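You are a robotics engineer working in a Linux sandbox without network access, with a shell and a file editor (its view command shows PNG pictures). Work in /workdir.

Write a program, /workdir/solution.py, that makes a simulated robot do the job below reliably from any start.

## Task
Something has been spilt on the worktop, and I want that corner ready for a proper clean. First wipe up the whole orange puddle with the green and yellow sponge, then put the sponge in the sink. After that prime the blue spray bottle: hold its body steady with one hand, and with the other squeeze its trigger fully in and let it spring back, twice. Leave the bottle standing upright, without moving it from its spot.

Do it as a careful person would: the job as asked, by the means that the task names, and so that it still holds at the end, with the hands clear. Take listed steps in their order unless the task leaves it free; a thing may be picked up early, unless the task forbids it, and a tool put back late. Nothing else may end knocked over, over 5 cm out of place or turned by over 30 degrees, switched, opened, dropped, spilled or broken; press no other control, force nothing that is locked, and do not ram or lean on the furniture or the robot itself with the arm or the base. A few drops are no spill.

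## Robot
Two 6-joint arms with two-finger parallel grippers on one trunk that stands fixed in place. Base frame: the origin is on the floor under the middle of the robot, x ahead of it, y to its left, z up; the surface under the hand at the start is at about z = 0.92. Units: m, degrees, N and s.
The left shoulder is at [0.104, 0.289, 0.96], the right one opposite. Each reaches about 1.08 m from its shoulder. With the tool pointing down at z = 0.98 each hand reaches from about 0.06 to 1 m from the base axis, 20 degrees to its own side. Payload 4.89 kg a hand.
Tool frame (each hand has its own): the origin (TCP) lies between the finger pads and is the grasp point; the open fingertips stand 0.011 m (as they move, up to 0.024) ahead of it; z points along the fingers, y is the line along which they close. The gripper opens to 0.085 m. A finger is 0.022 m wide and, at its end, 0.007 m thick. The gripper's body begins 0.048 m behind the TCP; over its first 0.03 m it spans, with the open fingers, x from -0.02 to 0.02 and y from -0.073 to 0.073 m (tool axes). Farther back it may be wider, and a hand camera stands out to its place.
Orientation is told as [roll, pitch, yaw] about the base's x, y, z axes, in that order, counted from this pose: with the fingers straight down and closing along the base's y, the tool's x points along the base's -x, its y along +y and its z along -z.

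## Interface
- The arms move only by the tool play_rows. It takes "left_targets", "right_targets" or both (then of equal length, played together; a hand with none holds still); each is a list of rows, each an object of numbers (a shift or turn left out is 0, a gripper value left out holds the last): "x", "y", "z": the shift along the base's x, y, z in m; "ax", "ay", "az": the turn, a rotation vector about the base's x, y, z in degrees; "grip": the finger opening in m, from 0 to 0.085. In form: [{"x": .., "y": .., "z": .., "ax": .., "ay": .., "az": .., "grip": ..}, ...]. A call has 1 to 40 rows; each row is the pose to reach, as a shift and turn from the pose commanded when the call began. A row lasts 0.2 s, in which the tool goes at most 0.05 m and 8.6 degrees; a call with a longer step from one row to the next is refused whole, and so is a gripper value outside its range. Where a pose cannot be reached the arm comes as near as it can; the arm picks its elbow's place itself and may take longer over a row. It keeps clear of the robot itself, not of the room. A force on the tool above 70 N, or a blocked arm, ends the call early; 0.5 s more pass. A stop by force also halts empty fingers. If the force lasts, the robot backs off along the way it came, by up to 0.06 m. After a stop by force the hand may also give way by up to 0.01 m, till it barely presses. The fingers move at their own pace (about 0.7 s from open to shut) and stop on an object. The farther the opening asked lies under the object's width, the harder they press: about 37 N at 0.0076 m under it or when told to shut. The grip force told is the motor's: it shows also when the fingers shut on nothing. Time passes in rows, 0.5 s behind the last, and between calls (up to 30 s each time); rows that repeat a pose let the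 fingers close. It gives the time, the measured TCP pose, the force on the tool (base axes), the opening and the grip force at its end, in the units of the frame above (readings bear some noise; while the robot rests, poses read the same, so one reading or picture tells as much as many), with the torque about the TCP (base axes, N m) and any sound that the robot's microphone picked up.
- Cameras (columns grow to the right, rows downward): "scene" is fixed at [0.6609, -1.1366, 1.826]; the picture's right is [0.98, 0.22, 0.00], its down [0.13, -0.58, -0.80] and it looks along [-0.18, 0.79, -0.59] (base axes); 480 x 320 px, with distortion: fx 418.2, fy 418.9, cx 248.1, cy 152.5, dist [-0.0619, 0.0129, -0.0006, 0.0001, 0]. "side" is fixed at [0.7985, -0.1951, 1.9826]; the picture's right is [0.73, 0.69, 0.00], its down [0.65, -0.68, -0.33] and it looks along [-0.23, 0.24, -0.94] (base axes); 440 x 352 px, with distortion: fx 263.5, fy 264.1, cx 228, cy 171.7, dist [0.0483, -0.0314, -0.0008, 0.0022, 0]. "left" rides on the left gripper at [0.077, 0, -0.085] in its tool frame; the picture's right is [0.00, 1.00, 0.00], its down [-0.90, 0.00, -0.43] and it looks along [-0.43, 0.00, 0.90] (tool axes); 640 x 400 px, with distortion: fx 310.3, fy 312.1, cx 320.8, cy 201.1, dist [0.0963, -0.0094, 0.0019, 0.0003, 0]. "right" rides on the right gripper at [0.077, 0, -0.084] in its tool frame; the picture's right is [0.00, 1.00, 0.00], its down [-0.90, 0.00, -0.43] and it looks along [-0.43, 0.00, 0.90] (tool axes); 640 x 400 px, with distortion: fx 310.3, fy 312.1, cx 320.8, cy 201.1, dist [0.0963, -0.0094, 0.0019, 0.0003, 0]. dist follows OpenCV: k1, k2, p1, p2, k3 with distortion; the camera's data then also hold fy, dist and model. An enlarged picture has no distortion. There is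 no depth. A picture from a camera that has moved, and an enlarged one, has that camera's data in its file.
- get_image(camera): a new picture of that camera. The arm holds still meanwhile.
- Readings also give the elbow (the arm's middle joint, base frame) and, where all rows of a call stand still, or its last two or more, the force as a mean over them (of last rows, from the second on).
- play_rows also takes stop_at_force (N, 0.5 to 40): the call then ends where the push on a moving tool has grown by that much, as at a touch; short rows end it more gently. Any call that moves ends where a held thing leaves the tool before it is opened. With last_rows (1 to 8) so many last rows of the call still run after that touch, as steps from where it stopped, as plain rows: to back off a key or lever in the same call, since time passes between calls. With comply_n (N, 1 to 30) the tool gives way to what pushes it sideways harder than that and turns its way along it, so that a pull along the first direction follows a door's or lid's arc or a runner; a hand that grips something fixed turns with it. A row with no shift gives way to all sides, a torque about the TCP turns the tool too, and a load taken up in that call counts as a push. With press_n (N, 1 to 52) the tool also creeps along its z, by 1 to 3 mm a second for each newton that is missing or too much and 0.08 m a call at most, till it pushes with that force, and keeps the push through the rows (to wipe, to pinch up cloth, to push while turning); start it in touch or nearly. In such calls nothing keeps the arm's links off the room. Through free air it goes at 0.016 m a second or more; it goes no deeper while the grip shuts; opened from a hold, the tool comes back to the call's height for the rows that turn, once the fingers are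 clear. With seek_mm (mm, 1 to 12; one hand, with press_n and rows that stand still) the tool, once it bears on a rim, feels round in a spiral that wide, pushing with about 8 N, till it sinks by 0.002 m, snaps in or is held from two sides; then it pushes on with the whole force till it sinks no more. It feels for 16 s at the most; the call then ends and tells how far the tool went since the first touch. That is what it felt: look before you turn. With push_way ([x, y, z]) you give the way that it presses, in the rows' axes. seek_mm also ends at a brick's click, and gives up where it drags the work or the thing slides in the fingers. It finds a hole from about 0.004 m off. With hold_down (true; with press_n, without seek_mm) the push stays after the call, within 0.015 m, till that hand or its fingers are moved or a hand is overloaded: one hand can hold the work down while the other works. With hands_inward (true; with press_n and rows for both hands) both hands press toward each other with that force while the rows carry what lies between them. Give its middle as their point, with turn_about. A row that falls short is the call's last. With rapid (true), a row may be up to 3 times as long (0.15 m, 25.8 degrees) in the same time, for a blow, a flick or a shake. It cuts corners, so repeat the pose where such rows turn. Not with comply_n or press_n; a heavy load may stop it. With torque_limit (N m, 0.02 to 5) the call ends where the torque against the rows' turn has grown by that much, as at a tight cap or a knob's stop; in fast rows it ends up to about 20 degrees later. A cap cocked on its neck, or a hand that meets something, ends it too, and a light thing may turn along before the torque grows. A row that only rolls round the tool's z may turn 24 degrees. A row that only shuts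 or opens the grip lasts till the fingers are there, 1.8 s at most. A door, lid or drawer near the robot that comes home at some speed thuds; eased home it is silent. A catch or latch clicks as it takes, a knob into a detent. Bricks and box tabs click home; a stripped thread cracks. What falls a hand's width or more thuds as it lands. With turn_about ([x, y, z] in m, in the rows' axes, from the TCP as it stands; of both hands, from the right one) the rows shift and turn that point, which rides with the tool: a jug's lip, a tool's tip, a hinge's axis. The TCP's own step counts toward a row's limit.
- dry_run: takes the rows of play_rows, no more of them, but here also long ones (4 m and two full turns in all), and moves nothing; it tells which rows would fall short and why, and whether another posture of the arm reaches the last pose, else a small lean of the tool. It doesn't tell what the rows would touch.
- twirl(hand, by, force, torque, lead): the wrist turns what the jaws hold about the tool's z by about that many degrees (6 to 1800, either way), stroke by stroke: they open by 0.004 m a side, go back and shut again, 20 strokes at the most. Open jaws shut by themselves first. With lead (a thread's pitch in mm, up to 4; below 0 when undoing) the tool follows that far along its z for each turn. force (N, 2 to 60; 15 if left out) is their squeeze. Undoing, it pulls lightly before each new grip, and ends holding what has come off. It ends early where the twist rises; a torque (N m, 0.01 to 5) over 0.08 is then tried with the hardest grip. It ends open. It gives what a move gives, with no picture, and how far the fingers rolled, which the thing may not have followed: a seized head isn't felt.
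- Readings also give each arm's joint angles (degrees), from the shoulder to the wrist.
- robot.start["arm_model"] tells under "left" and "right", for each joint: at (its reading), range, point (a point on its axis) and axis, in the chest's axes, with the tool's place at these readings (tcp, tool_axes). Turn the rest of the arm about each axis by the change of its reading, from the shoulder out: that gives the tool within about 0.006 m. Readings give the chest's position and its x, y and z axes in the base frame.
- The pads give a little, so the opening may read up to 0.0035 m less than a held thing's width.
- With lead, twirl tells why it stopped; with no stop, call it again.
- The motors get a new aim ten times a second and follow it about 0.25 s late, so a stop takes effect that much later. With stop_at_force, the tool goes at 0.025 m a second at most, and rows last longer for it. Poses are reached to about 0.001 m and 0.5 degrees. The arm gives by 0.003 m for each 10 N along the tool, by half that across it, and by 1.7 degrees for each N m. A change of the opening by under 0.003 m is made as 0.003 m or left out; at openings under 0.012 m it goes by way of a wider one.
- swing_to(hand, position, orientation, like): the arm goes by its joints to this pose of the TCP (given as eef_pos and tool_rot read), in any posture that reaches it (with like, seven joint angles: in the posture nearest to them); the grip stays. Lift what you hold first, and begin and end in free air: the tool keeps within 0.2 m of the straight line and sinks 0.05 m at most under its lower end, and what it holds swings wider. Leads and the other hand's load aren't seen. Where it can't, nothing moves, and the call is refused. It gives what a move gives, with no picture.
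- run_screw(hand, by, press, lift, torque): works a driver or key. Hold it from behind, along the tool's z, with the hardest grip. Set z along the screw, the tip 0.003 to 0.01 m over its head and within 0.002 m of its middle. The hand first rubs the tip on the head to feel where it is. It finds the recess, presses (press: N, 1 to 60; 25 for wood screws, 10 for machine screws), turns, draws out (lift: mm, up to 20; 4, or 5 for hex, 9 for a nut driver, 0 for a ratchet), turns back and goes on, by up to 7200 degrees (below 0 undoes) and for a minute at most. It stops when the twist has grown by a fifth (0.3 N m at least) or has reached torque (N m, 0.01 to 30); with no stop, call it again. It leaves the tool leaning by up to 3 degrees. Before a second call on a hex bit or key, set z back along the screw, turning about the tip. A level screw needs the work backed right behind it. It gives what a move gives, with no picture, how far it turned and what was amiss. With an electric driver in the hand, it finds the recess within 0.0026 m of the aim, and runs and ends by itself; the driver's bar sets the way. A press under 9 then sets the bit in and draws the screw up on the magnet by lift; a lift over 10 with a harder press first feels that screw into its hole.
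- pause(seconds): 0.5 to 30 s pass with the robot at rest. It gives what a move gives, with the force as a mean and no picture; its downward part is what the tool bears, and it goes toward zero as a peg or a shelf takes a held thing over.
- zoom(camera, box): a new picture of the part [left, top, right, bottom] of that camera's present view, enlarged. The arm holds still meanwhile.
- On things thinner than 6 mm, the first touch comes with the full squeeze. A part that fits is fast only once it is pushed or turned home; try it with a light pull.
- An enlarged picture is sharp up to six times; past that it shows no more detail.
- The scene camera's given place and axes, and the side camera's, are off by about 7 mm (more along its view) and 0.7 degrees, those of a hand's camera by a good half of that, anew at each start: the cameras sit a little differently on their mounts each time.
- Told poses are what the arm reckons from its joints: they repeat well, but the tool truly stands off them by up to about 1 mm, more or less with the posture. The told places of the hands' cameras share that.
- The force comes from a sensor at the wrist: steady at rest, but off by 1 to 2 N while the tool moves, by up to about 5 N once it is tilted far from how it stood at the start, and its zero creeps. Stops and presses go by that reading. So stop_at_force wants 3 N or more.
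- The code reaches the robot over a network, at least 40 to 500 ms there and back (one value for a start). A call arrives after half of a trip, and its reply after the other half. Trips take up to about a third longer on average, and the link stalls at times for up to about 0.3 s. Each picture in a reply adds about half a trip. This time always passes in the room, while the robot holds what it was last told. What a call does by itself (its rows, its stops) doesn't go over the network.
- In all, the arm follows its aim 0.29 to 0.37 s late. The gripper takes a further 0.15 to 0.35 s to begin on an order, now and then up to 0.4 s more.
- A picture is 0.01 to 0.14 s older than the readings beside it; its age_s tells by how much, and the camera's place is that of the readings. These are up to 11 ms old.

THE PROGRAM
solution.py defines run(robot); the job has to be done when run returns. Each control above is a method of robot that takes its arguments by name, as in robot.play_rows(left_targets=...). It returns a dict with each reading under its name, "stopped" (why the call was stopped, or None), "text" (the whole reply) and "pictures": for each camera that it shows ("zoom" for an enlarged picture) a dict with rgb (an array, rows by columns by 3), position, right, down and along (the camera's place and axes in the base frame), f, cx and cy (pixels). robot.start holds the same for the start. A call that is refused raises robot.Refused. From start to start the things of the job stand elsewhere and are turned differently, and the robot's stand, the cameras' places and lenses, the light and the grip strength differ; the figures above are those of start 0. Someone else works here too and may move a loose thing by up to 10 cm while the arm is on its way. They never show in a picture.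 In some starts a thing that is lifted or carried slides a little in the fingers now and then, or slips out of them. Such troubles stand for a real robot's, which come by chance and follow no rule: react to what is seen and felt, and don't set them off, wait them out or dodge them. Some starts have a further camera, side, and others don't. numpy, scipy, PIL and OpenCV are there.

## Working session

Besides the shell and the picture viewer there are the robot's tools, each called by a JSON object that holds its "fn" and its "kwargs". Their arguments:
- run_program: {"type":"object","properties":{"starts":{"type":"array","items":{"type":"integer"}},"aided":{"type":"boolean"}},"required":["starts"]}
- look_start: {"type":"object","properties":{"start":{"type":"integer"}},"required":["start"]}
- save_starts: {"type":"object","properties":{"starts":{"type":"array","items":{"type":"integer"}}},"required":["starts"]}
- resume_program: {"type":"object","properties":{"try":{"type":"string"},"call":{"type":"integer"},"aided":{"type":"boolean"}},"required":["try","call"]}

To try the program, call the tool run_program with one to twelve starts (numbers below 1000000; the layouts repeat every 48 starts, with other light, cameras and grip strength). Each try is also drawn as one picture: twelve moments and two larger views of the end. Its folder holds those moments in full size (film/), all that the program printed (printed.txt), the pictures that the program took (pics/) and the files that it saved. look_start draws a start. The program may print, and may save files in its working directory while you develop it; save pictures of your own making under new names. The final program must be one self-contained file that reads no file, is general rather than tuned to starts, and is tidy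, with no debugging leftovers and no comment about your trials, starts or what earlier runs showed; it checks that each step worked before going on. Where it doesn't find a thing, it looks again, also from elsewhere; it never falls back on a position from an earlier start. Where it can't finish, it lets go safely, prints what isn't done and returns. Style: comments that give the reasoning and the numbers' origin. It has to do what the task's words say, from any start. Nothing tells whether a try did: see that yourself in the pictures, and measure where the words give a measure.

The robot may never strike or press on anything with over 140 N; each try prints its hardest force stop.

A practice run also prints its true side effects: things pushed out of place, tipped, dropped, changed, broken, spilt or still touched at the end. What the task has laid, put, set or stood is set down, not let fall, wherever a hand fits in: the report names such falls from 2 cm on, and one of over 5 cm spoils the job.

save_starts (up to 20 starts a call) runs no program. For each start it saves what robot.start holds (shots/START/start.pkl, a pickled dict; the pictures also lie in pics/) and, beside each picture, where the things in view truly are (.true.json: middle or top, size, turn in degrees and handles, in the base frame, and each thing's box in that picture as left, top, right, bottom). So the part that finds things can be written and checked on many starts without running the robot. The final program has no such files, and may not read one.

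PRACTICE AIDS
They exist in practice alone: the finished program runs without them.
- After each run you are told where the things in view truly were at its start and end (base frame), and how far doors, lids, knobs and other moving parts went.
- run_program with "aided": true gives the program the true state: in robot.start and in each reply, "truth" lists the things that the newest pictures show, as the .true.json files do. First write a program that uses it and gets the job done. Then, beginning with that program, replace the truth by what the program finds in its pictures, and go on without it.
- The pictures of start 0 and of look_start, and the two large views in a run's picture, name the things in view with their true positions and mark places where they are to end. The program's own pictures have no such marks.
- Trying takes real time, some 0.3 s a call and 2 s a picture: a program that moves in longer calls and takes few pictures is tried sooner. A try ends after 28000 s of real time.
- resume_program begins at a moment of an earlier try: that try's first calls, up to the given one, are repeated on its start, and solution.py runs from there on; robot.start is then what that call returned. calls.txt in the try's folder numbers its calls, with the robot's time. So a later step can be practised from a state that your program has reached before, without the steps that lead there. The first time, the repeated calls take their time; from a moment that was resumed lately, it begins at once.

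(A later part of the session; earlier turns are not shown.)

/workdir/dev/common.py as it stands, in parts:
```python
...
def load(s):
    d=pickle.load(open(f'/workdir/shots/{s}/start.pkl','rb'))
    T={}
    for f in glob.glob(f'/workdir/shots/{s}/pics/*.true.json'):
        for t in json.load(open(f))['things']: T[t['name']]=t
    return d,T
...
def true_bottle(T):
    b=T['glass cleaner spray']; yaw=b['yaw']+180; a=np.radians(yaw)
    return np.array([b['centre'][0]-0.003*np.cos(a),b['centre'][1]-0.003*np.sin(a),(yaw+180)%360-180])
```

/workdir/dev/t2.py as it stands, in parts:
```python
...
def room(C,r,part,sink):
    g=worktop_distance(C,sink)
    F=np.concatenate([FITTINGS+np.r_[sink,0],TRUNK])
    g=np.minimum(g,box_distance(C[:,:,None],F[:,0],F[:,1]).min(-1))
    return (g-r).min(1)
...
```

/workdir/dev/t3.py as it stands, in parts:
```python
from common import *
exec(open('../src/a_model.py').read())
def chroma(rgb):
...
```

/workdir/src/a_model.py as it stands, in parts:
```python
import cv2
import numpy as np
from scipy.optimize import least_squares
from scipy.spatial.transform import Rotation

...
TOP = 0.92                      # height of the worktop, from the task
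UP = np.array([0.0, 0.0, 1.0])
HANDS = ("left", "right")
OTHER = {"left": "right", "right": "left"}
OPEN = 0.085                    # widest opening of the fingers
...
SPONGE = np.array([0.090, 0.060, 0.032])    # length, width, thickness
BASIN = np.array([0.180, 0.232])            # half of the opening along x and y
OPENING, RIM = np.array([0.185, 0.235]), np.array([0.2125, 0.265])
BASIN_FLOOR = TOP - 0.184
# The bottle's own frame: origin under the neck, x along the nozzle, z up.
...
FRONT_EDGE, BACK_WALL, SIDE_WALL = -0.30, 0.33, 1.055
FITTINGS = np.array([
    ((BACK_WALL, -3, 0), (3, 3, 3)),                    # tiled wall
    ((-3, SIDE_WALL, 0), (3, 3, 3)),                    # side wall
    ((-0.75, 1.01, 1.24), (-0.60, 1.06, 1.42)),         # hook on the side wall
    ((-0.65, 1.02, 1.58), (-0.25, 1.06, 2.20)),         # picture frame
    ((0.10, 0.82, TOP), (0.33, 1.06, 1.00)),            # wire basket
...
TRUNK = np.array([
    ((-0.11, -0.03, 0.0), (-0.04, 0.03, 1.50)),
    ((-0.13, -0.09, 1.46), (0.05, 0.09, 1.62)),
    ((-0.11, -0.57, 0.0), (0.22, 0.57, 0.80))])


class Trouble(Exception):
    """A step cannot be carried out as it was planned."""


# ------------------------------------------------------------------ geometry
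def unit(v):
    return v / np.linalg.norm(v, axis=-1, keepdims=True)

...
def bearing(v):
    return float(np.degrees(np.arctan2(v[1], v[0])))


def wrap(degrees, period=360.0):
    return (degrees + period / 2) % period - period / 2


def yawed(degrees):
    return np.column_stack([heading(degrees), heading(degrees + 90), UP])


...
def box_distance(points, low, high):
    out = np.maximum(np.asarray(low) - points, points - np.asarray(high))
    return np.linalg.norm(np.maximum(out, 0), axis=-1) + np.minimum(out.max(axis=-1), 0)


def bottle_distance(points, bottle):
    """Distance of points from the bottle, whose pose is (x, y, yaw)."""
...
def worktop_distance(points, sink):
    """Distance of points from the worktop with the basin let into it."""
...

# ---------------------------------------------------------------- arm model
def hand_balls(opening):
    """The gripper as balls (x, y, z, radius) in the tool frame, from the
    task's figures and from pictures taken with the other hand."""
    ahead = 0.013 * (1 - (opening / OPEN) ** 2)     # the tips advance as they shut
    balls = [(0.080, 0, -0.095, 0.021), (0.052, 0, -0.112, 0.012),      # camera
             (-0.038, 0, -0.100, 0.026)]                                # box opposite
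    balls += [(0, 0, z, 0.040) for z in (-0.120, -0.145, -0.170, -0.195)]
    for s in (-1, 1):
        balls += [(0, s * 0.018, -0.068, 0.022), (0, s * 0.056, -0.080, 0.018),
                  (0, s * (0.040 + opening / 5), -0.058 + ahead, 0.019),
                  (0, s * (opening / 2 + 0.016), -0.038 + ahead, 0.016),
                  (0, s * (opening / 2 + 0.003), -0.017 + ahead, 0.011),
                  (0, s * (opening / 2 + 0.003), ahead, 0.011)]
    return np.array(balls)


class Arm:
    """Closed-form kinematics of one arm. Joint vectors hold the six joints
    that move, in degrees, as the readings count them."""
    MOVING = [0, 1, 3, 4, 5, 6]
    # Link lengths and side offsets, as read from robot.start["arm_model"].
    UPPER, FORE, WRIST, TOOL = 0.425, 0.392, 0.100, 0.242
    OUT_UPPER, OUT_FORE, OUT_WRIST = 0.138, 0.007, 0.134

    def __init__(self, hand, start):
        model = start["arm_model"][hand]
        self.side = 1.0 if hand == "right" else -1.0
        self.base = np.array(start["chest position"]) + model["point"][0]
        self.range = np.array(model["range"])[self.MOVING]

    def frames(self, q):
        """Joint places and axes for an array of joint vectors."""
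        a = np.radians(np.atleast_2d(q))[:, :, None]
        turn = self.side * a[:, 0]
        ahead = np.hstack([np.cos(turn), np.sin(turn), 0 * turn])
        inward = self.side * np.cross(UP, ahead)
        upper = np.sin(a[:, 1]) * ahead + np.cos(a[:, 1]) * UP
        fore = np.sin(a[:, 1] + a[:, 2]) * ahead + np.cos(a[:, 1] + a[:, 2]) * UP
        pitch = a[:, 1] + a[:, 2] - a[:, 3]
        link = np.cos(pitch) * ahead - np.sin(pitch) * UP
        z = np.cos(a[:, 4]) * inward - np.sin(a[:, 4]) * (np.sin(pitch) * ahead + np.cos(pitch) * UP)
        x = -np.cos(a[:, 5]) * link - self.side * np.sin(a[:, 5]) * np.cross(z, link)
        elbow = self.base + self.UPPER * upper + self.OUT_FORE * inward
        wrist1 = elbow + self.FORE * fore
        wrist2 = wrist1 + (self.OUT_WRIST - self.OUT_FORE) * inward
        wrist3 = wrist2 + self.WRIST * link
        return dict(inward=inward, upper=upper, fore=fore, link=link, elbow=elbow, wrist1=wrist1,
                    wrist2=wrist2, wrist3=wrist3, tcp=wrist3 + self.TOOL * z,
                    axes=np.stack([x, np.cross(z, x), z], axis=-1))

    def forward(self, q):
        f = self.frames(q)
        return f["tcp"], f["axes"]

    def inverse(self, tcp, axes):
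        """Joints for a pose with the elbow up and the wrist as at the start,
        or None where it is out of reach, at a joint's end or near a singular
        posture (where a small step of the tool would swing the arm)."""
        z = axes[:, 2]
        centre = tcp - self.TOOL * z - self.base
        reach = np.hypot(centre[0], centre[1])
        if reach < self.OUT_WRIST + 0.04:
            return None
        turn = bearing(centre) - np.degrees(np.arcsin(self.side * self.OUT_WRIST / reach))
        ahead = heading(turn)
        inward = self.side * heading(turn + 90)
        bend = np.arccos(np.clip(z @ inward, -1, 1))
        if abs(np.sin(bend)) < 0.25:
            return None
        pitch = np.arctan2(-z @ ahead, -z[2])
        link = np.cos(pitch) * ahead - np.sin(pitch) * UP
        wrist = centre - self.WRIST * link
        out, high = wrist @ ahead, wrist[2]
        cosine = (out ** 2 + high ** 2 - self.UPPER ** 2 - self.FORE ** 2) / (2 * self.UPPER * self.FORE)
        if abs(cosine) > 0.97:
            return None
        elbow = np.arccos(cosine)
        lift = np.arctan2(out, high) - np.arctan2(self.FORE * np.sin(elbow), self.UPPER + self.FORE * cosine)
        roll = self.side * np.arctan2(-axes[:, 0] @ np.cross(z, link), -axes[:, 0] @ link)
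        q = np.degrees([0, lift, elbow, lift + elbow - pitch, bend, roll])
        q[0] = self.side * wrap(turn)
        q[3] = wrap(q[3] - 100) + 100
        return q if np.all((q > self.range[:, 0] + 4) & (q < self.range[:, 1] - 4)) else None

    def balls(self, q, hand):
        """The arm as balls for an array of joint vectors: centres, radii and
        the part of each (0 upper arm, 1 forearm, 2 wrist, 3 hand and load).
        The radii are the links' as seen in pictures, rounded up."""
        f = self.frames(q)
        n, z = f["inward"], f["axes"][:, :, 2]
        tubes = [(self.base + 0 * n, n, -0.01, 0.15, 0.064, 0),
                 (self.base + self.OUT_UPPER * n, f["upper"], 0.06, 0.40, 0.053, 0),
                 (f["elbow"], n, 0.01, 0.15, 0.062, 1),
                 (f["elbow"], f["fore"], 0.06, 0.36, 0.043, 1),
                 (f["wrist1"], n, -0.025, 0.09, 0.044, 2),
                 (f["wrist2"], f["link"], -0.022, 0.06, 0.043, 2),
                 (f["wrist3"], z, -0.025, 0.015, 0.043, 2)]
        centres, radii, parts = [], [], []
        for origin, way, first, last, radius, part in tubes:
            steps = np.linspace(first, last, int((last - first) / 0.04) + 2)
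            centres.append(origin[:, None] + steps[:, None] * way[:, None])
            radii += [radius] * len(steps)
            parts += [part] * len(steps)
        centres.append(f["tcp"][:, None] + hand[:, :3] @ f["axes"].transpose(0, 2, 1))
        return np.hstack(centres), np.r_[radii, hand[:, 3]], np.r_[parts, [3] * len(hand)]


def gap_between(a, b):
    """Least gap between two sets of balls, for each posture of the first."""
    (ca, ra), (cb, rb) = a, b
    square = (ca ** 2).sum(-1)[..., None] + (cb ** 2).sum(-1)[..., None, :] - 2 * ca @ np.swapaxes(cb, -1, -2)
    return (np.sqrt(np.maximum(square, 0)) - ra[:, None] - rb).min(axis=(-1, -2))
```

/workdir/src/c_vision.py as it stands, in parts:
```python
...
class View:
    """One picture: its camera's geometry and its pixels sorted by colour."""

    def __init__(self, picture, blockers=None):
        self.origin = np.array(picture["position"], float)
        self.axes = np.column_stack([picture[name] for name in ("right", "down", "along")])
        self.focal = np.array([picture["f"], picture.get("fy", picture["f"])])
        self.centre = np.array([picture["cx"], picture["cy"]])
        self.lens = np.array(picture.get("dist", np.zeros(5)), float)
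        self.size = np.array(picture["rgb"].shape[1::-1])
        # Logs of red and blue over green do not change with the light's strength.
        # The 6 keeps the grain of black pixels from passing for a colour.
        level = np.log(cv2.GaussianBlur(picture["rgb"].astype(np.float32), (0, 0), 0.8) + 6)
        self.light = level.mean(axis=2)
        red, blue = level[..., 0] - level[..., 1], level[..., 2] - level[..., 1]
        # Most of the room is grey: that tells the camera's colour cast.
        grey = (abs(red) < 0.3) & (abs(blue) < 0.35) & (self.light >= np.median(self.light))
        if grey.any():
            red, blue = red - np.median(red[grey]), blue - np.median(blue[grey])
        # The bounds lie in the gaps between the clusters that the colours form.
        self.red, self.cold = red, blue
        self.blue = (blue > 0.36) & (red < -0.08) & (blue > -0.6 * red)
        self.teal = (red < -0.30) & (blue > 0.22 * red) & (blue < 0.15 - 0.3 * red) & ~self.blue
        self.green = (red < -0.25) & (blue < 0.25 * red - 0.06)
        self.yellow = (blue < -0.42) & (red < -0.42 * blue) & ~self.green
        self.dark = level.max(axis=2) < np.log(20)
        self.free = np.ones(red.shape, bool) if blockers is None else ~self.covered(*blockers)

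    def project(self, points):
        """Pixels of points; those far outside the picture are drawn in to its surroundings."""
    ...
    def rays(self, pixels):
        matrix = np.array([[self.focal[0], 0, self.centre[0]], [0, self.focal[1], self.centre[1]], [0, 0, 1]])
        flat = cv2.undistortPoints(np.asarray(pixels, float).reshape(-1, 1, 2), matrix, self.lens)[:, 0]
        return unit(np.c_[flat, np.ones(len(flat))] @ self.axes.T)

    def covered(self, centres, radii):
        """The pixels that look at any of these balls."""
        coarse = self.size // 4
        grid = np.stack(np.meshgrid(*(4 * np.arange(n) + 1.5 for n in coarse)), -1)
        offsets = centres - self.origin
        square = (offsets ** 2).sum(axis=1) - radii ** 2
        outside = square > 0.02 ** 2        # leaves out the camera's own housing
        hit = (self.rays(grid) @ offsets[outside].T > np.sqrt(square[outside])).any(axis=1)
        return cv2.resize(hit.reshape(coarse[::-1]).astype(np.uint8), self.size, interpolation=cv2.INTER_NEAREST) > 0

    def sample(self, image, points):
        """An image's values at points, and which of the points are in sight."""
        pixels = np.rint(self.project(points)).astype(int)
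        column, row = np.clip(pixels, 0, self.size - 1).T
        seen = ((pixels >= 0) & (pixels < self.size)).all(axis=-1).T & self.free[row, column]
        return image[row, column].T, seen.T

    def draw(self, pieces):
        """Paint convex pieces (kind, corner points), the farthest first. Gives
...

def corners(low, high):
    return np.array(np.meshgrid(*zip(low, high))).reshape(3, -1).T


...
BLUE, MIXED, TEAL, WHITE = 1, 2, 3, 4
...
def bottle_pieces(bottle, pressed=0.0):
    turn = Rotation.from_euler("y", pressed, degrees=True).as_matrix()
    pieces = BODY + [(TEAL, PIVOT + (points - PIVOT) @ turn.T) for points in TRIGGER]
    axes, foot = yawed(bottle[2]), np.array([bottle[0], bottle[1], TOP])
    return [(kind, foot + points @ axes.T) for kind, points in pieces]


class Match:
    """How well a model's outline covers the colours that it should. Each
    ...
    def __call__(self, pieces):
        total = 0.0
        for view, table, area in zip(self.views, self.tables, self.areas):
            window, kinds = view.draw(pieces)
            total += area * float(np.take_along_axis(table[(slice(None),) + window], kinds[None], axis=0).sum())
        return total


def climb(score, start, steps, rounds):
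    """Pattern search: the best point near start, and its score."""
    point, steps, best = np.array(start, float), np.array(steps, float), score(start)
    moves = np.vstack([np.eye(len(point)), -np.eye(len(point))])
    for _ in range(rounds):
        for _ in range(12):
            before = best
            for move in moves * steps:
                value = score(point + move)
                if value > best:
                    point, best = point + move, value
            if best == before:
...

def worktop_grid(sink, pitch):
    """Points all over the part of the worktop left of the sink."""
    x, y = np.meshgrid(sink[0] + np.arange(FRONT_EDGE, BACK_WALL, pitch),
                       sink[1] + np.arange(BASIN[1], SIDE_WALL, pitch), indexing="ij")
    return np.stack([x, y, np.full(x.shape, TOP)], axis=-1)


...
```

```bash
cd /workdir; python - <<'E'
import re
s=open('src/a_model.py').read()
s=s.replace("import cv2\nimport numpy as np\nfrom scipy.optimize import least_squares\n",'''"""Wipe up the puddle, put the sponge in the sink and prime the spray bottle.

The hand cameras find the sink, the bottle, the sponge and the puddle by fitting
models to their pictures. Each grip and each way of an arm is chosen anew with a
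model of the arms and the room. Whatever comes other than planned raises Surprise:
the hands then draw back, look again and take the work up where it stands.
"""
import copy

import cv2
import numpy as np
''')
s=s.replace('''BASIN = np.array([0.180, 0.232])            # half of the opening along x and y
OPENING, RIM = np.array([0.185, 0.235]), np.array([0.2125, 0.265])
''','''BASIN = np.array([0.183, 0.234])            # half of the opening along x and y
RIM = np.array([0.2125, 0.265])             # half of the rim round it
''')
s=s.replace('''    ((-0.11, -0.57, 0.0), (0.22, 0.57, 0.80))])
''','''    ((-0.11, -0.57, 0.0), (0.22, 0.57, 0.80))])
# Till the bottle is found, all the air up to the top of the tap counts as taken.
UNSEEN = np.array([((0.30, -3, 0), (3, 3, 1.235))])
''')
s=s.replace('''class Trouble(Exception):
    """A step cannot be carried out as it was planned."""
''','''class Trouble(Exception):
    """The job cannot go on."""


class Surprise(Trouble):
    """Something came other than planned; a fresh look may help."""
''')
s=s.replace('''    """The gripper as balls (x, y, z, radius) in the tool frame, from the
    task's figures and from pictures taken with the other hand."""''','''    """The gripper as balls (x, y, z, radius, part) in the tool frame, from the
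    task's figures and from pictures taken with the other hand."""''')
a=s.index("    balls = [(0.080"); b=s.index("class Arm")
s=s[:a]+'''    body = [(0.080, 0, -0.095, 0.021), (0.052, 0, -0.112, 0.012),       # camera
            (-0.038, 0, -0.100, 0.026)]                                 # box opposite
    body += [(0, 0, z, 0.040) for z in (-0.120, -0.145, -0.170, -0.195)]
    fingers = []
    for s in (-1, 1):
        body += [(0, s * 0.018, -0.068, 0.022), (0, s * 0.056, -0.080, 0.018),
                 (0, s * (0.040 + opening / 5), -0.058 + ahead, 0.019)]
        fingers += [(0, s * (opening / 2 + 0.016), -0.038 + ahead, 0.016),
                    (0, s * (opening / 2 + 0.003), -0.017 + ahead, 0.011),
                    (0, s * (opening / 2 + 0.003), ahead, 0.011)]
    return np.array([ball + (HAND,) for ball in body] + [ball + (FINGER,) for ball in fingers])


'''+s[b:]
s=s.replace('''# ---------------------------------------------------------------- arm model
''','''# ---------------------------------------------------------------- arm model
UPPER_ARM, FOREARM, WRIST, HAND, FINGER = range(5)      # a load counts with the fingers


''')
s=s.replace('''        """The arm as balls for an array of joint vectors: centres, radii and
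        the part of each (0 upper arm, 1 forearm, 2 wrist, 3 hand and load).
        The radii are the links' as seen in pictures, rounded up."""''','''        """The arm as balls for an array of joint vectors: centres, radii and
        parts. The radii are the links' as seen in pictures, rounded up."""''')
s=s.replace("0.064, 0),","0.064, UPPER_ARM),").replace("0.053, 0),","0.053, UPPER_ARM),").replace("0.062, 1),","0.062, FOREARM),").replace("0.043, 1),","0.043, FOREARM),").replace("0.044, 2),","0.044, WRIST),").replace("0.043, 2),","0.043, WRIST),").replace("0.043, 2)]","0.043, WRIST)]")
s=s.replace("np.r_[parts, [3] * len(hand)]","np.r_[parts, hand[:, 4]]")
s=s.replace("UPPER, FORE, WRIST, TOOL = ","UPPER, FORE, LINK, TOOL = ").replace("self.WRIST","self.LINK")
s=s.replace("if abs(cosine) > 0.97:","if abs(cosine) > 0.985:")
open('src/a_model.py','w').write(s)
E
git init -q 2>/dev/null; mv src/b_rig.py src/c_rig.py; mv src/c_vision.py src/b_vision.py
python - <<'E'
s=open('/workdir/src/b_vision.py').read()
head=s[:s.index("def worktop_grid")]
head=head.replace("self.red, self.cold = red, blue","self.red = red")
head=head.replace('''    def __init__(self, picture, blockers=None):''','''    def __init__(self, picture):''')
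head=head.replace('''        self.free = np.ones(red.shape, bool) if blockers is None else ~self.covered(*blockers)
''','''        self.free = np.ones(red.shape, bool)    # what no arm or other known thing hides
''')
a=head.index("    def covered"); b=head.index("    def sample")
head=head[:a]+'''    def behind_balls(self, centres, radii):
        """This view less the pixels that look at any of these balls."""
        coarse = self.size // 4
        grid = np.stack(np.meshgrid(*(4 * np.arange(n) + 1.5 for n in coarse)), -1)
        offsets = centres - self.origin
        square = (offsets ** 2).sum(axis=1) - radii ** 2
        outside = square > 0.02 ** 2        # leaves out the camera's own housing
        hit = (self.rays(grid) @ offsets[outside].T > np.sqrt(square[outside])).any(axis=1)
        return self.without(np.kron(hit.reshape(coarse[::-1]), np.ones((4, 4))), 0)

    def behind(self, pieces, margin):
        """This view less the pixels that look at any of these convex pieces."""
        window, kinds = self.draw(pieces)
        mask = np.zeros(self.free.shape)
        mask[window] = kinds
        return self.without(mask, margin)

    def without(self, mask, margin):
        view = copy.copy(self)
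        mask = cv2.resize(mask.astype(np.uint8), self.size, interpolation=cv2.INTER_NEAREST)
        view.free = self.free & (grow(mask, margin) == 0)
        return view

'''+head[b:]
head=head.replace("np.kron(hit.reshape(coarse[::-1]), np.ones((4, 4))), 0","hit.reshape(coarse[::-1]), 0")
head=head.replace('''def corners(low, high):''','''def grow(mask, radius):
    disc = cv2.getStructuringElement(cv2.MORPH_ELLIPSE, (2 * radius + 1,) * 2)
    return cv2.dilate(mask.astype(np.uint8), disc) > 0


def corners(low, high):''').replace("self.free & (grow(mask, margin) == 0)","self.free & ~grow(mask, margin)")
head=head.replace('''        return total

''','''        return total

    def share(self, pieces, kind):
        """Of the model's pieces of one kind: how much has the right colour where
        it is in sight and lit, and how many square cm that is judged on."""
        right = judged = 1e-9
        for view, table, area in zip(self.views, self.tables, self.areas):
            window, kinds = view.draw(pieces)
            part = (kinds == kind) & view.free[window] & ~view.dark[window]
            right += area * (part & (table[kind][window] > 0)).sum()
            judged += area * part.sum()
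        return right / judged, judged

''')
tail='''def mounting_error(view, tcp, axes):
    """How far a hand's camera sits from where it is said to, in the tool frame.
    The open pads are in each of its pictures, and their place is known: the
    shift is sought that lays their edges, each light on one side and dark on
    the other, on the picture's. None where they do not show clearly."""
    half, tip, rear, face, step = 0.0115, 0.010, -0.0285, OPEN / 2, 0.0008
    pairs = []
    for s in (-1, 1):
        for z in np.linspace(rear + 0.002, tip - 0.004, 14):    # along the dark face
            pairs += [((half, s * (face + step), z), (half - step, s * face, z)),
                      ((-half - step, s * face, z), (-half + step, s * face, z))]
        for x in np.linspace(0.004 - half, half - 0.004, 10):   # its tip
            pairs.append(((x, s * face, tip + 1.5 * step), (x, s * face, tip - 1.5 * step)))
        for y in face + np.linspace(0.001, 0.005, 6):           # the rear of the lit side
            pairs.append(((half, s * y, rear + step), (half, s * y, rear - step)))
    points = np.reshape(pairs, (-1, 3))

    def score(shifts):
        pixels = view.project(tcp + (points - np.reshape(shifts, (-1, 1, 3))) @ axes.T).astype(np.float32)
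        light = cv2.remap(view.light, pixels, None, cv2.INTER_LINEAR, borderMode=cv2.BORDER_REPLICATE)
        return np.tanh((light[:, 0::2] - light[:, 1::2]) / 0.6).mean(axis=1).squeeze()

    # Three to four times the error that the task states, most along the view.
    shifts = np.mgrid[-13:14, -11:12, -16:17].reshape(3, -1).T / 1000
    shift, value = climb(score, shifts[np.argmax(score(shifts))], [0.0005] * 3, 2)
    return shift if value > 0.5 else None


def plane(x_from, x_to, y_from, y_to, pitch):
    """A grid of points at the height of the worktop."""
    x, y = np.meshgrid(np.arange(x_from, x_to, pitch), np.arange(y_from, y_to, pitch), indexing="ij")
    return np.stack([x, y, np.full(x.shape, TOP)], axis=-1)


def find_sink(views):
    """Middle of the sink, or None: where the four edges of its opening and of
    the rim round it all lie on steps of the brightness."""
    pitch = 0.002
    grid = plane(0.15, 1.15, -0.8, 0.4, pitch)
    sides = np.zeros((4,) + grid.shape[:2], np.float32)
    for view in views:
        light, seen = view.sample(view.light, grid)
        light, seen = cv2.GaussianBlur(light, (0, 0), 1.2), ~grow(~seen, 4)
        for across in (0, 1):
            step, along = np.gradient(light, axis=across), abs(np.gradient(light, axis=1 - across))
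            length = int(1.8 * BASIN[1 - across] / pitch)
            box = (length, 1) if across == 0 else (1, length)
            for way, sign in enumerate((-1, 1)):    # it is darker inside the opening than on the rim
                inner = cv2.blur(np.clip(sign * step - along, 0, 0.08) * seen, box) / 0.08
                outer = cv2.blur(np.clip(abs(step) - along, 0, 0.04) * seen, box) / 0.04
                inner, outer = (np.roll(edge, -sign * int(round(half[across] / pitch)), axis=across)
                                for edge, half in ((inner, BASIN), (outer, RIM)))
                sides[2 * across + way] += cv2.GaussianBlur(inner + 0.5 * outer, (0, 0), 1.0)
    row, column = np.unravel_index(np.sqrt(sides + 0.02).sum(axis=0).argmax(), grid.shape[:2])
    # A clear side scores about 1; one of the four may be hidden.
    return grid[row, column, :2] if np.sort(sides[:, row, column])[1] > 0.35 else None


def bottle_table(view):
    ours = view.blue | view.teal
    against = np.where(view.dark, -0.2, -1.0)           # black pixels tell little
    return [np.where(view.blue, 1.0, np.where(view.teal, 0.0, against)),
            np.where(ours, 1.0, 0.25 * against),        # the labels bear white and yellow too
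            np.where(view.teal, 2.0, np.where(view.blue, 0.0, against)),
            np.where(ours, -1.0, np.where(view.dark, -0.3, 0.0))]


def follow_bottle(views, guess, turn=8.0):
    """The pose (x, y, yaw) of the upright bottle near a guess, or None if it
    does not stand there. With turn 0 the yaw is kept."""
    match = Match(views, bottle_table, np.r_[guess[:2], TOP + 0.15])
    pose = climb(lambda pose: match(bottle_pieces(pose)), guess, (0.004, 0.004, turn), 4)[0]
    share, judged = match.share(bottle_pieces(pose), BLUE)
    return pose if share > 0.75 and judged > 6 else None


def find_bottle(views, sink):
    """The pose of the upright bottle anywhere on the worktop, or None."""
    places = plane(sink[0] + FRONT_EDGE, sink[0] + BACK_WALL, sink[1], sink[1] + SIDE_WALL, 0.01).reshape(-1, 3)
    taken = box_distance(places[:, None] - np.r_[sink, 0], FITTINGS[:, 0], FITTINGS[:, 1]).min(axis=1)
    places = places[taken > 0.02]
    # Nothing else is blue from 0.1 to 0.2 m over the worktop in every view.
    votes = 0
    for view in views:
        blue, seen = view.sample(grow(view.blue, 1), places[:, None] + UP * np.arange(0.10, 0.205, 0.01)[:, None])
        votes = votes + (seen * (blue - 0.3)).sum(axis=1)
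    place = places[np.argmax(votes)]
    match = Match(views, bottle_table, place + 0.15 * UP)

    def score(pose):
        return match(bottle_pieces(pose))

    rough = climb(score, max(((*place[:2], yaw) for yaw in range(0, 180, 30)), key=score), (0.01, 0.01, 20), 2)[0]
    best = max((rough + (0, 0, turn) for turn in range(0, 360, 20)), key=score)
    # The body is alike from both ends: only the trigger and the nozzle tell the front.
    fits = sorted((climb(score, best + (0, 0, turn), (0.004, 0.004, 8), 2) for turn in (0, 180)), key=lambda f: f[1])
    return follow_bottle(views, fits[1][0]) if fits[1][1] - fits[0][1] > 5 else None


def trigger_angle(view, bottle):
    """How far the trigger stands in, in degrees, or None if it does not show."""
    pose = follow_bottle([view], bottle, turn=0)
    if pose is None:
        return None
    match = Match([view], lambda view: [np.where(view.teal, 1.0, np.where(view.dark, 0.0, -0.5))] * 4,
                  np.r_[pose[:2], TOP + 0.22])
    scores = {angle: match(bottle_pieces(pose, angle)[-2:]) for angle in range(-4, 26, 2)}
    angle = max(scores, key=scores.get)
    return angle if scores[angle] > 0.5 else None


class Sponge:
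    """The sponge at rest: the middle of its underside, the way that its longer
    level side points, and its length, width and height as it lies."""

    def __init__(self, foot, yaw, size):
        self.foot, self.yaw, self.size = np.array(foot, float), yaw, np.array(size)

    def pieces(self):
        half = self.size / 2
        cut = [corners((-x, -y, 0), (x, y, self.size[2]))       # its corners are rounded
               for x, y in ((half[0], half[1] - 0.004), (half[0] - 0.004, half[1]))]
        return [(1, self.foot + np.vstack(cut) @ yawed(self.yaw).T)]


def find_sponge(views, sink):
    """The sponge, on the worktop or in the sink and on whichever face, or None."""
    places = plane(sink[0] + FRONT_EDGE, sink[0] + BACK_WALL, sink[1] - 0.4, sink[1] + SIDE_WALL, 0.005)
    in_basin = (abs(places[..., :2] - sink) < BASIN).all(axis=-1)
    places[in_basin, 2] = BASIN_FLOOR
    votes = np.zeros(in_basin.shape)
    for view in views:
        ours, seen = view.sample(view.green | view.yellow, places + 0.02 * UP)
        # The basin's floor is in sight only through its opening.
        through = places + (view.origin - places) * (TOP - BASIN_FLOOR) / (view.origin[2] - BASIN_FLOOR)
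        seen &= ~in_basin | (abs(through[..., :2] - sink) < BASIN).all(axis=-1)
        votes += seen * (ours - 0.2)
    place = places[np.unravel_index(cv2.blur(votes, (11, 11)).argmax(), votes.shape)]
    match = Match(views, lambda view: [np.where(view.green | view.yellow, 1.0, np.where(view.dark, -0.1, -1.0))], place)
    fits = []
    for order, odds in (([0, 1, 2], 1.0), ([0, 2, 1], 0.9), ([1, 2, 0], 0.8)):      # flat is likeliest
        def lying(pose):
            return Sponge((pose[0], pose[1], place[2]), pose[2], SPONGE[order])

        def score(pose):
            return match(lying(pose).pieces())

        seed = max(((place[0], place[1], yaw) for yaw in range(0, 180, 20)), key=score)
        pose, value = climb(score, seed, (0.008, 0.008, 12), 5)
        fits.append((odds * value, lying(pose)))
    sponge = max(fits, key=lambda fit: fit[0])[1]
    share, judged = match.share(sponge.pieces(), 1)
    return sponge if share > 0.7 and judged > 15 else None


class Spill:
    """A map of the worktop left of the sink: where it is orange, and where it
    has been seen since it was last wiped."""
    PITCH = 0.002

    def __init__(self, sink):
        self.sink = sink
        self.cells = plane(sink[0] + FRONT_EDGE + 0.015, sink[0] + BACK_WALL - 0.03,
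                           sink[1] + RIM[1] + 0.01, sink[1] + SIDE_WALL - 0.03, self.PITCH)
        self.orange, self.seen, self.site = (np.zeros(self.cells.shape[:2], bool) for _ in range(3))

    def around(self, mask, distance):
        return grow(mask, int(round(distance / self.PITCH)))

    def take_in(self, view, bottle):
        """Enter what a view shows. The puddle is about 0.3 redder than the
        worktop (in the log of red over green), and a shadow up to 0.1."""
        boxes = [(1, corners(*box) + np.r_[self.sink, 0]) for box in FITTINGS[4:-1]]
        view = view.behind(boxes + bottle_pieces(bottle), 1).without(view.blue | view.teal, 1)
        view = view.without(cv2.medianBlur((view.green | view.yellow).astype(np.uint8), 5), 4)
        red, seen = view.sample(cv2.blur(view.red, (3, 3)), self.cells)
        if seen.any():
            self.orange |= seen & (red - np.median(red[seen]) > 0.17)
            self.seen |= seen

    def tidy(self):
        """Keep the patches that belong to the puddle, and widen its site to them."""
        count, labels, stats, _ = cv2.connectedComponentsWithStats(self.orange.astype(np.uint8))
        areas = np.r_[0, stats[1:, cv2.CC_STAT_AREA]] * self.PITCH ** 2
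        if not self.site.any() and areas.max() > 0.02 ** 2:
            self.site = self.around(labels == areas.argmax(), 0.03)
        # Specks under 4 by 4 mm are the camera's grain.
        self.orange = np.isin(labels, [i for i in np.unique(labels[self.site]) if areas[i] > 0.004 ** 2])
        self.site |= self.around(self.orange, 0.03)

    def unseen(self, bottle):
        """The cells of the site that a camera could show but has not."""
        return self.site & ~self.seen & (bottle_distance(self.cells + 0.01 * UP, bottle) > 0.006)

    def forget(self):
        self.orange[:], self.seen[:] = False, False
'''
open('/workdir/src/b_vision.py','w').write(head+tail)
E
cat > src/c_rig.py <<'E'


# ------------------------------------------------------------------- motion
def between(start, end, step, turn=8.0):
    """Poses on the straight way from start to end, both included."""
    shift = end[0] - start[0]
    vector = Rotation.from_matrix(end[1] @ start[1].T).as_rotvec()
    count = int(max(np.linalg.norm(shift) / step, np.degrees(np.linalg.norm(vector)) / turn)) + 1
    return [(start[0] + share * shift, Rotation.from_rotvec(share * vector).as_matrix() @ start[1])
            for share in np.linspace(0, 1, count + 1)]


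def backed(pose, distance):
    """The pose drawn back along the fingers."""
    return pose[0] - distance * pose[1][:, 2], pose[1]


def raised(pose, height):
    return pose[0] + height * UP, pose[1]


class Rig:
    """The robot, its newest readings and what it knows of its surroundings."""
    STEP, TURN = 0.04, 7.0      # per row, under the limits of 0.05 m and 8.6 degrees
    BERTH = 0.035               # the gap sought on the way from place to place

    def __init__(self, robot):
        self.robot = robot
        self.reading = robot.start
        self.arms = {hand: Arm(hand, robot.start) for hand in HANDS}
        self.load = {hand: np.zeros((0, 5)) for hand in HANDS}  # balls in the tool frame
        self.mounting = {hand: mounting_error(View(robot.start["pictures"][hand]), *self.pose(hand)) for hand in HANDS}
        self.sink = None
        self.bottle = None
        self.random = np.random.default_rng(0)

    def pose(self, hand):
        turn = Rotation.from_euler("xyz", self.reading[hand + "_tool_rot"], degrees=True)
        return np.array(self.reading[hand + "_eef_pos"]), turn.as_matrix() * [-1, 1, -1]

    def joints(self, hand):
        return np.array(self.reading[hand + "_joint angles"])[Arm.MOVING]

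    def gap(self, hand):
        return min(self.reading[hand + "_finger_gap"], OPEN)

    def squeeze(self, hand):
        return self.reading[hand + "_gripper_force"]

    def look(self, camera, bare=False):
        """A new view, with the arms masked out unless bare."""
        view = View(self.robot.get_image(camera=camera)["pictures"][camera])
        if camera in HANDS:
            if self.mounting[camera] is None and self.gap(camera) > OPEN - 0.001:
                self.mounting[camera] = mounting_error(view, *self.pose(camera))
            if self.mounting[camera] is not None:
                view.origin = view.origin + self.pose(camera)[1] @ self.mounting[camera]
        if bare:
            return view
        centres, radii, _ = zip(*map(self.balls, HANDS))
        return view.behind_balls(np.hstack(centres)[0], np.hstack(radii) + 0.002)

    def balls(self, hand, q=None, opening=None):
        tool = np.vstack([hand_balls(self.gap(hand) if opening is None else opening), self.load[hand]])
        return self.arms[hand].balls(self.joints(hand) if q is None else q, tool)

    def clearance(self, hand, q, opening=None, close=(), alone=False):
        """Least gap around the arm for each posture in q. Name in close what the
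        hand is to work at, "worktop" or "bottle": the fingers may touch that, and
        the hand is granted 0.02 m. With alone, the other arm is left out."""
        centres, radii, parts = self.balls(hand, q, opening)
        boxes, near = [TRUNK], {}
        if self.sink is not None:
            boxes.append(FITTINGS + np.r_[self.sink, 0])
            near["worktop"] = worktop_distance(centres, self.sink)
        if self.bottle is None:
            boxes.append(UNSEEN)
        else:
            near["bottle"] = bottle_distance(centres, self.bottle)
        boxes = np.concatenate(boxes)
        gaps = box_distance(centres[:, :, None], boxes[:, 0], boxes[:, 1]).min(axis=-1)
        granted = np.select([parts == FINGER, parts == HAND], [np.inf, 0.02])
        for name, distance in near.items():
            gaps = np.minimum(gaps, distance + granted if name in close else distance)
        gaps = (gaps - radii).min(axis=1)
        own = [(centres[:, pick], radii[pick]) for pick in (parts >= WRIST, parts == UPPER_ARM)]
        gaps = np.minimum(gaps, gap_between(*own))
        if not alone:
            gaps = np.minimum(gaps, gap_between((centres, radii), self.balls(OTHER[hand])[:2]))
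        return gaps

    def postures(self, hand, poses):
        """Joint vectors along a run of poses, or None if the arm cannot follow."""
        q = [self.arms[hand].inverse(*pose) for pose in poses]
        if any(one is None for one in q) or (len(q) > 1 and abs(np.diff(q, axis=0)).max() > 100):
            return None
        return np.array(q)

    def room_for(self, hand, poses, **options):
        q = self.postures(hand, poses)
        return -1.0 if q is None else float(self.clearance(hand, q, **options).min())

    def effort(self, hand, pose):
        """Degrees that the joint with the longest way has to turn for a pose."""
        return float(abs(self.arms[hand].inverse(*pose) - self.joints(hand)).max())

    def play(self, hand, poses, grip=None, **options):
        """Run through poses, one a row. Tells whether stop_at_force ended it."""
        end = poses[-1][0]
        while poses:
            tcp, axes = self.pose(hand)
            rows = []
            for place, turned in poses[:40]:
                turn = Rotation.from_matrix(turned @ axes.T).as_rotvec(degrees=True)
                if rows and np.linalg.norm(turn) > 170:     # a rotation vector flips at 180
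                    break
                rows.append(dict(zip(("x", "y", "z", "ax", "ay", "az"), map(float, np.r_[place - tcp, turn]))))
            if grip is not None:
                rows[0]["grip"] = float(grip)
            self.reading = self.robot.play_rows(**{hand + "_targets": rows}, **options)
            if self.reading["stopped"]:
                if "stop_at_force" in options:
                    return True
                raise Surprise(f"the {hand} hand was stopped: {self.reading['stopped']}")
            poses = poses[len(rows):]
        if np.linalg.norm(self.pose(hand)[0] - end) > (0.03 if "press_n" in options else 0.012):
            raise Surprise(f"the {hand} hand fell short of its aim")
        return False

    def line(self, hand, pose, step=0.015, **options):
        """Go straight to a pose; step sets the pace."""
        return self.play(hand, between(self.pose(hand), pose, step, 4.0)[1:] + [pose], **options)

    def grip(self, hand, opening):
        """The standing rows outlast the fingers' late start and their 0.7 s."""
        self.reading = self.robot.play_rows(**{hand + "_targets": [{"grip": float(opening)}] + [{}] * 4})

    def rest(self, seconds):
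        self.reading = self.robot.pause(seconds=seconds)

    def route(self, hand, goal):
        """A free way to the goal posture, straight in joint space between at most
        two stops, or None. A load goes low and stays over the worktop or the
        sink, so that it does not fall far if it slips."""
        arm, start, laden = self.arms[hand], self.joints(hand), len(self.load[hand]) > 0
        ends = self.clearance(hand, np.array([start, goal]))
        stops = [start, goal]
        for count in range(90):
            if count < 8:       # straight over either end
                tcp, axes = (f[0] for f in arm.forward(stops[count % 2]))
                tcp = tcp + UP * (0.06, 0.14, 0.24, 0.36)[count // 2]
            else:               # anywhere between, aside or higher up
                tcp, axes = (f[0] for f in arm.forward(start + self.random.random() * (goal - start)))
                tcp = tcp + self.random.uniform((-0.2, -0.2, 0.0), (0.2, 0.2, (0.04, 0.4, 0.4)[count % 3]))
            q = arm.inverse(tcp, axes)
            if q is not None and self.clearance(hand, q)[0] > self.BERTH:
                stops.append(q)
        others = range(2, len(stops))
        ways = [(0, 1)] + [(0, i, 1) for i in others] + [(0, i, j, 1) for i in others for j in others if i != j]
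        places = arm.forward(np.array(stops))[0]
        lengths = np.linalg.norm((np.array(stops)[:, None] - stops) * (1, 1, 1, 0.5, 0.5, 0.2), axis=-1) + 3
        ways.sort(key=lambda way: lengths[way[:-1], way[1:]].sum() + laden * 500 * places[way, 2].max())
        free = {}

        def leg_is_free(i, j):
            if (i, j) not in free:
                q = np.linspace(stops[i], stops[j], int(abs(stops[i] - stops[j]).max() / 2) + 12)
                # Where an end is tighter than the berth, the gap has to widen away from it.
                tcp, need = arm.forward(q)[0], self.BERTH
                for index, end in ((i, tcp[0]), (j, tcp[-1])):
                    if index < 2:
                        need = np.minimum(need, ends[index] - 0.004 + 0.08 * np.linalg.norm(tcp - end, axis=1))
                over = not laden or tcp[:, 0].min() > min(self.sink[0] + FRONT_EDGE + 0.07, places[:2, 0].min()) - 0.005
                free[i, j] = over and bool(np.all(self.clearance(hand, q) >= need))
            return free[i, j]

        for way in ways:
            if free.get(way[:2], True) and free.get(way[-2:], True) and all(map(leg_is_free, way, way[1:])):
                return [stops[i] for i in way]
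        return None

    def travel(self, hand, pose, grip=None):
        """Take the hand through free air to a pose."""
        arm = self.arms[hand]
        goal = arm.inverse(*pose)
        way = None if goal is None else self.route(hand, goal)
        if way is None:
            raise Surprise(f"the {hand} hand has no free way to {np.round(pose[0], 2)}")
        poses = []
        for a, b in zip(way, way[1:]):
            # Eased legs: the arm follows late and would cut a corner taken at speed.
            for count in range(3, 200):
                share = (1 - np.cos(np.linspace(0, np.pi, count + 1))) / 2
                places, turns = arm.forward(a + share[:, None] * (b - a))
                swing = Rotation.from_matrix(turns[1:] @ turns[:-1].transpose(0, 2, 1)).magnitude()
                if (np.linalg.norm(np.diff(places, axis=0), axis=1).max() < self.STEP
                        and np.degrees(swing.max()) < self.TURN):
                    break
            poses += list(zip(places[1:], turns[1:]))
        self.play(hand, poses + [pose], grip)
E
cat > dev/v.py <<'E'
from common import *
import time
for f in ('a_model','b_vision','c_rig'): exec(open('/workdir/src/%s.py'%f).read())
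class Fake: pass
def rig_for(s):
    d,T=load(s); r=Fake(); r.start=d; return Rig(r),d,T
def view(rig,p,camera,reading=None,bare=False):
    rig.reading=reading or p.get('reading') or rig.robot.start
    rig.robot.get_image=lambda camera:{'pictures':{camera:p}}
    return rig.look(camera,bare)
def cam(n): return {'l':'left','r':'right'}.get(n[0],n)
def runs(tag='008'):
    for f in sorted(glob.glob('/workdir/runs/%s*/shots.pkl'%tag)):
        s=int(f.split('start')[1].split('/')[0]); yield s,pickle.load(open(f,'rb'))
def true_sponge(T):
    c=np.array(T['sponge']['corners'])[:,:2]; e=[c[1]-c[0],c[3]-c[0],c[2]-c[0]]; e.sort(key=np.linalg.norm)
    return np.array(T['sponge']['centre']),wrap(bearing(e[1]),180)
def paint(v,rgb,pieces=None):
    o=(rgb*0.6).astype(np.uint8)
    for m,c in ((v.blue,(0,0,255)),(v.teal,(0,255,255)),(v.green,(0,255,0)),(v.yellow,(255,255,0))): o[m]=c
    o[~v.free]=o[~v.free]//2+np.array((60,0,0),np.uint8)
    if pieces:
        w,k=v.draw(pieces); e=cv2.morphologyEx(k,cv2.MORPH_GRADIENT,np.ones((2,2)))>0; o[w][e]=(255,80,80)
    return Image.fromarray(o)
E
cd dev; cat > t4.py <<'E'
from v import *
def err(p,b): return None if p is None else (((p-b)[:2]*1000).round().tolist(),round(wrap(p[2]-b[2])))
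for s,S in runs():
    rig,d,T=rig_for(s); sink=np.array(T['sink']['top'][:2]); b=true_bottle(T); c,yaw=true_sponge(T)
    V={n:view(rig,p,cam(n)) for n,p in S.items()}
    k=find_sink([V['r1']]); vs=[V[n] for n in ('l1','l2','r2')]
    p=find_bottle(vs,k); sp=find_sponge([v.behind(bottle_pieces(p),3) for v in vs],k)
    M=Spill(k)
    for n in ('l1','l2'): M.take_in(V[n],p)
    M.tidy(); P=M.cells[M.orange]
    print(s,'sink',((k-sink)*1000).round(),'bottle',err(p,b),err(follow_bottle([V['r2']],b),b),'sponge',err(np.r_[sp.foot[:2],sp.yaw],np.r_[c[:2],yaw]),'puddle',(P.mean(0)[:2]-sink).round(3),np.ptp(P,axis=0)[:2].round(3),len(P)*4,M.unseen(p).sum())
for s,S in runs('007'):
    rig,d,T=rig_for(s); print(rig.mounting)
    for n in list(S)[:12]:
        TT={t['name']:t for t in S[n]['truth']}; b=true_bottle(TT); h='right' if n in('preH','H','held') else 'left'
        v=view(rig,S[n],h); vb=view(rig,S[n],h,bare=True)
        print(n,err(follow_bottle([v],b+(0.005,-0.005,5)),b),err(follow_bottle([v],b+(0.005,-0.005,0),0),b),'trigger',trigger_angle(vb,b),TT.get('glass cleaner spray trigger',{}).get('now'))
E
python t4.py
```

```text
13 sink [-4.  3.] bottle ([1.0, 0.0], 0) ([-3.0, -3.0], 6) sponge ([5.0, 4.0], 179) puddle [-0.157  0.634] [0.086 0.1  ] 6572 0
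14 sink [-2.  0.] bottle ([-1.0, 1.0], 0) ([0.0, -3.0], 6) sponge ([-2.0, 4.0], 0) puddle [-0.167  0.637] [0.088 0.104] 6916 9
15 sink [-2. -1.] bottle ([0.0, 1.0], 2) ([2.0, 7.0], 3) sponge ([1.0, 1.0], -180) puddle [-0.161  0.633] [0.084 0.098] 6368 0
2 sink [-4. -1.] bottle ([2.0, 0.0], 2) ([1.0, 4.0], 0) sponge ([1.0, 1.0], 0) puddle [-0.16   0.633] [0.084 0.098] 6428 0
23 sink [ 2. -1.] bottle ([0.0, 2.0], 3) ([2.0, 5.0], 2) sponge ([0.0, 7.0], 1) puddle [-0.162  0.637] [0.084 0.098] 6416 0
27 sink [-2.  1.] bottle ([0.0, 2.0], 2) ([0.0, 4.0], 4) sponge ([3.0, 7.0], 178) puddle [-0.163  0.635] [0.088 0.098] 6636 0
31 sink [-4.  1.] bottle ([-0.0, 0.0], 1) ([0.0, 9.0], 6) sponge ([2.0, 3.0], 180) puddle [-0.16   0.632] [0.086 0.1  ] 6752 0
36 sink [-2. -1.] bottle ([3.0, -1.0], -1) ([2.0, -10.0], 1) sponge ([6.0, 1.0], 0) puddle [-0.157  0.632] [0.086 0.104] 6868 0
4 sink [0. 1.] bottle ([-3.0, -3.0], 2) ([-1.0, 5.0], -1) sponge ([-4.0, -4.0], 2) puddle [-0.165  0.628] [0.084 0.096] 6324 0
44 sink [-2. -4.] bottle ([-2.0, -2.0], -1) ([2.0, 6.0], 0) sponge ([-2.0, 3.0], 0) puddle [-0.164  0.632] [0.086 0.094] 6544 50
7 sink [-4. -3.] bottle ([2.0, -1.0], -1) ([1.0, 0.0], -3) sponge ([3.0, -1.0], 0) puddle [-0.161  0.631] [0.086 0.098] 6448 0
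8 sink [-6. -3.] bottle ([3.0, -2.0], -2) ([4.0, -4.0], 4) sponge ([1.0, 1.0], 178) puddle [-0.161  0.633] [0.086 0.098] 6532 0
{'left': array([-0.005  ,  0.0075 ,  0.00125]), 'right': array([-0.00475, -0.00325, -0.003  ])}
preQ ([-2.0, -1.0], -3) ([-0.0, -1.0], 0) trigger 0 -0.0
preH ([1.0, 2.0], -3) ([0.0, 5.0], 0) trigger None -0.0
H None None trigger None -0.0
held None None trigger None -0.0
Q ([-4.0, 1.0], -1) ([-4.0, 1.0], 0) trigger 4 -0.0
g68 ([-5.0, 1.0], 1) ([-4.0, 1.0], 0) trigger 4 -0.0
g0.058 ([-6.0, 1.0], -9) ([-3.0, 1.0], 0) trigger 10 7.8
g0.052 ([-7.0, 1.0], -24) ([-3.0, -1.0], 0) trigger 14 10.7
g0.04 ([-7.0, 1.0], -17) ([-6.0, 1.0], 0) trigger 22 20.0
open ([-4.0, 1.0], 17) ([-4.0, 1.0], 0) trigger 4 -0.0
again ([-7.0, 0.0], -16) ([-4.0, -1.0], 0) trigger 24 20.0
open2 ([-3.0, 1.0], -1) ([-3.0, 1.0], 0) trigger 4 -0.0
```

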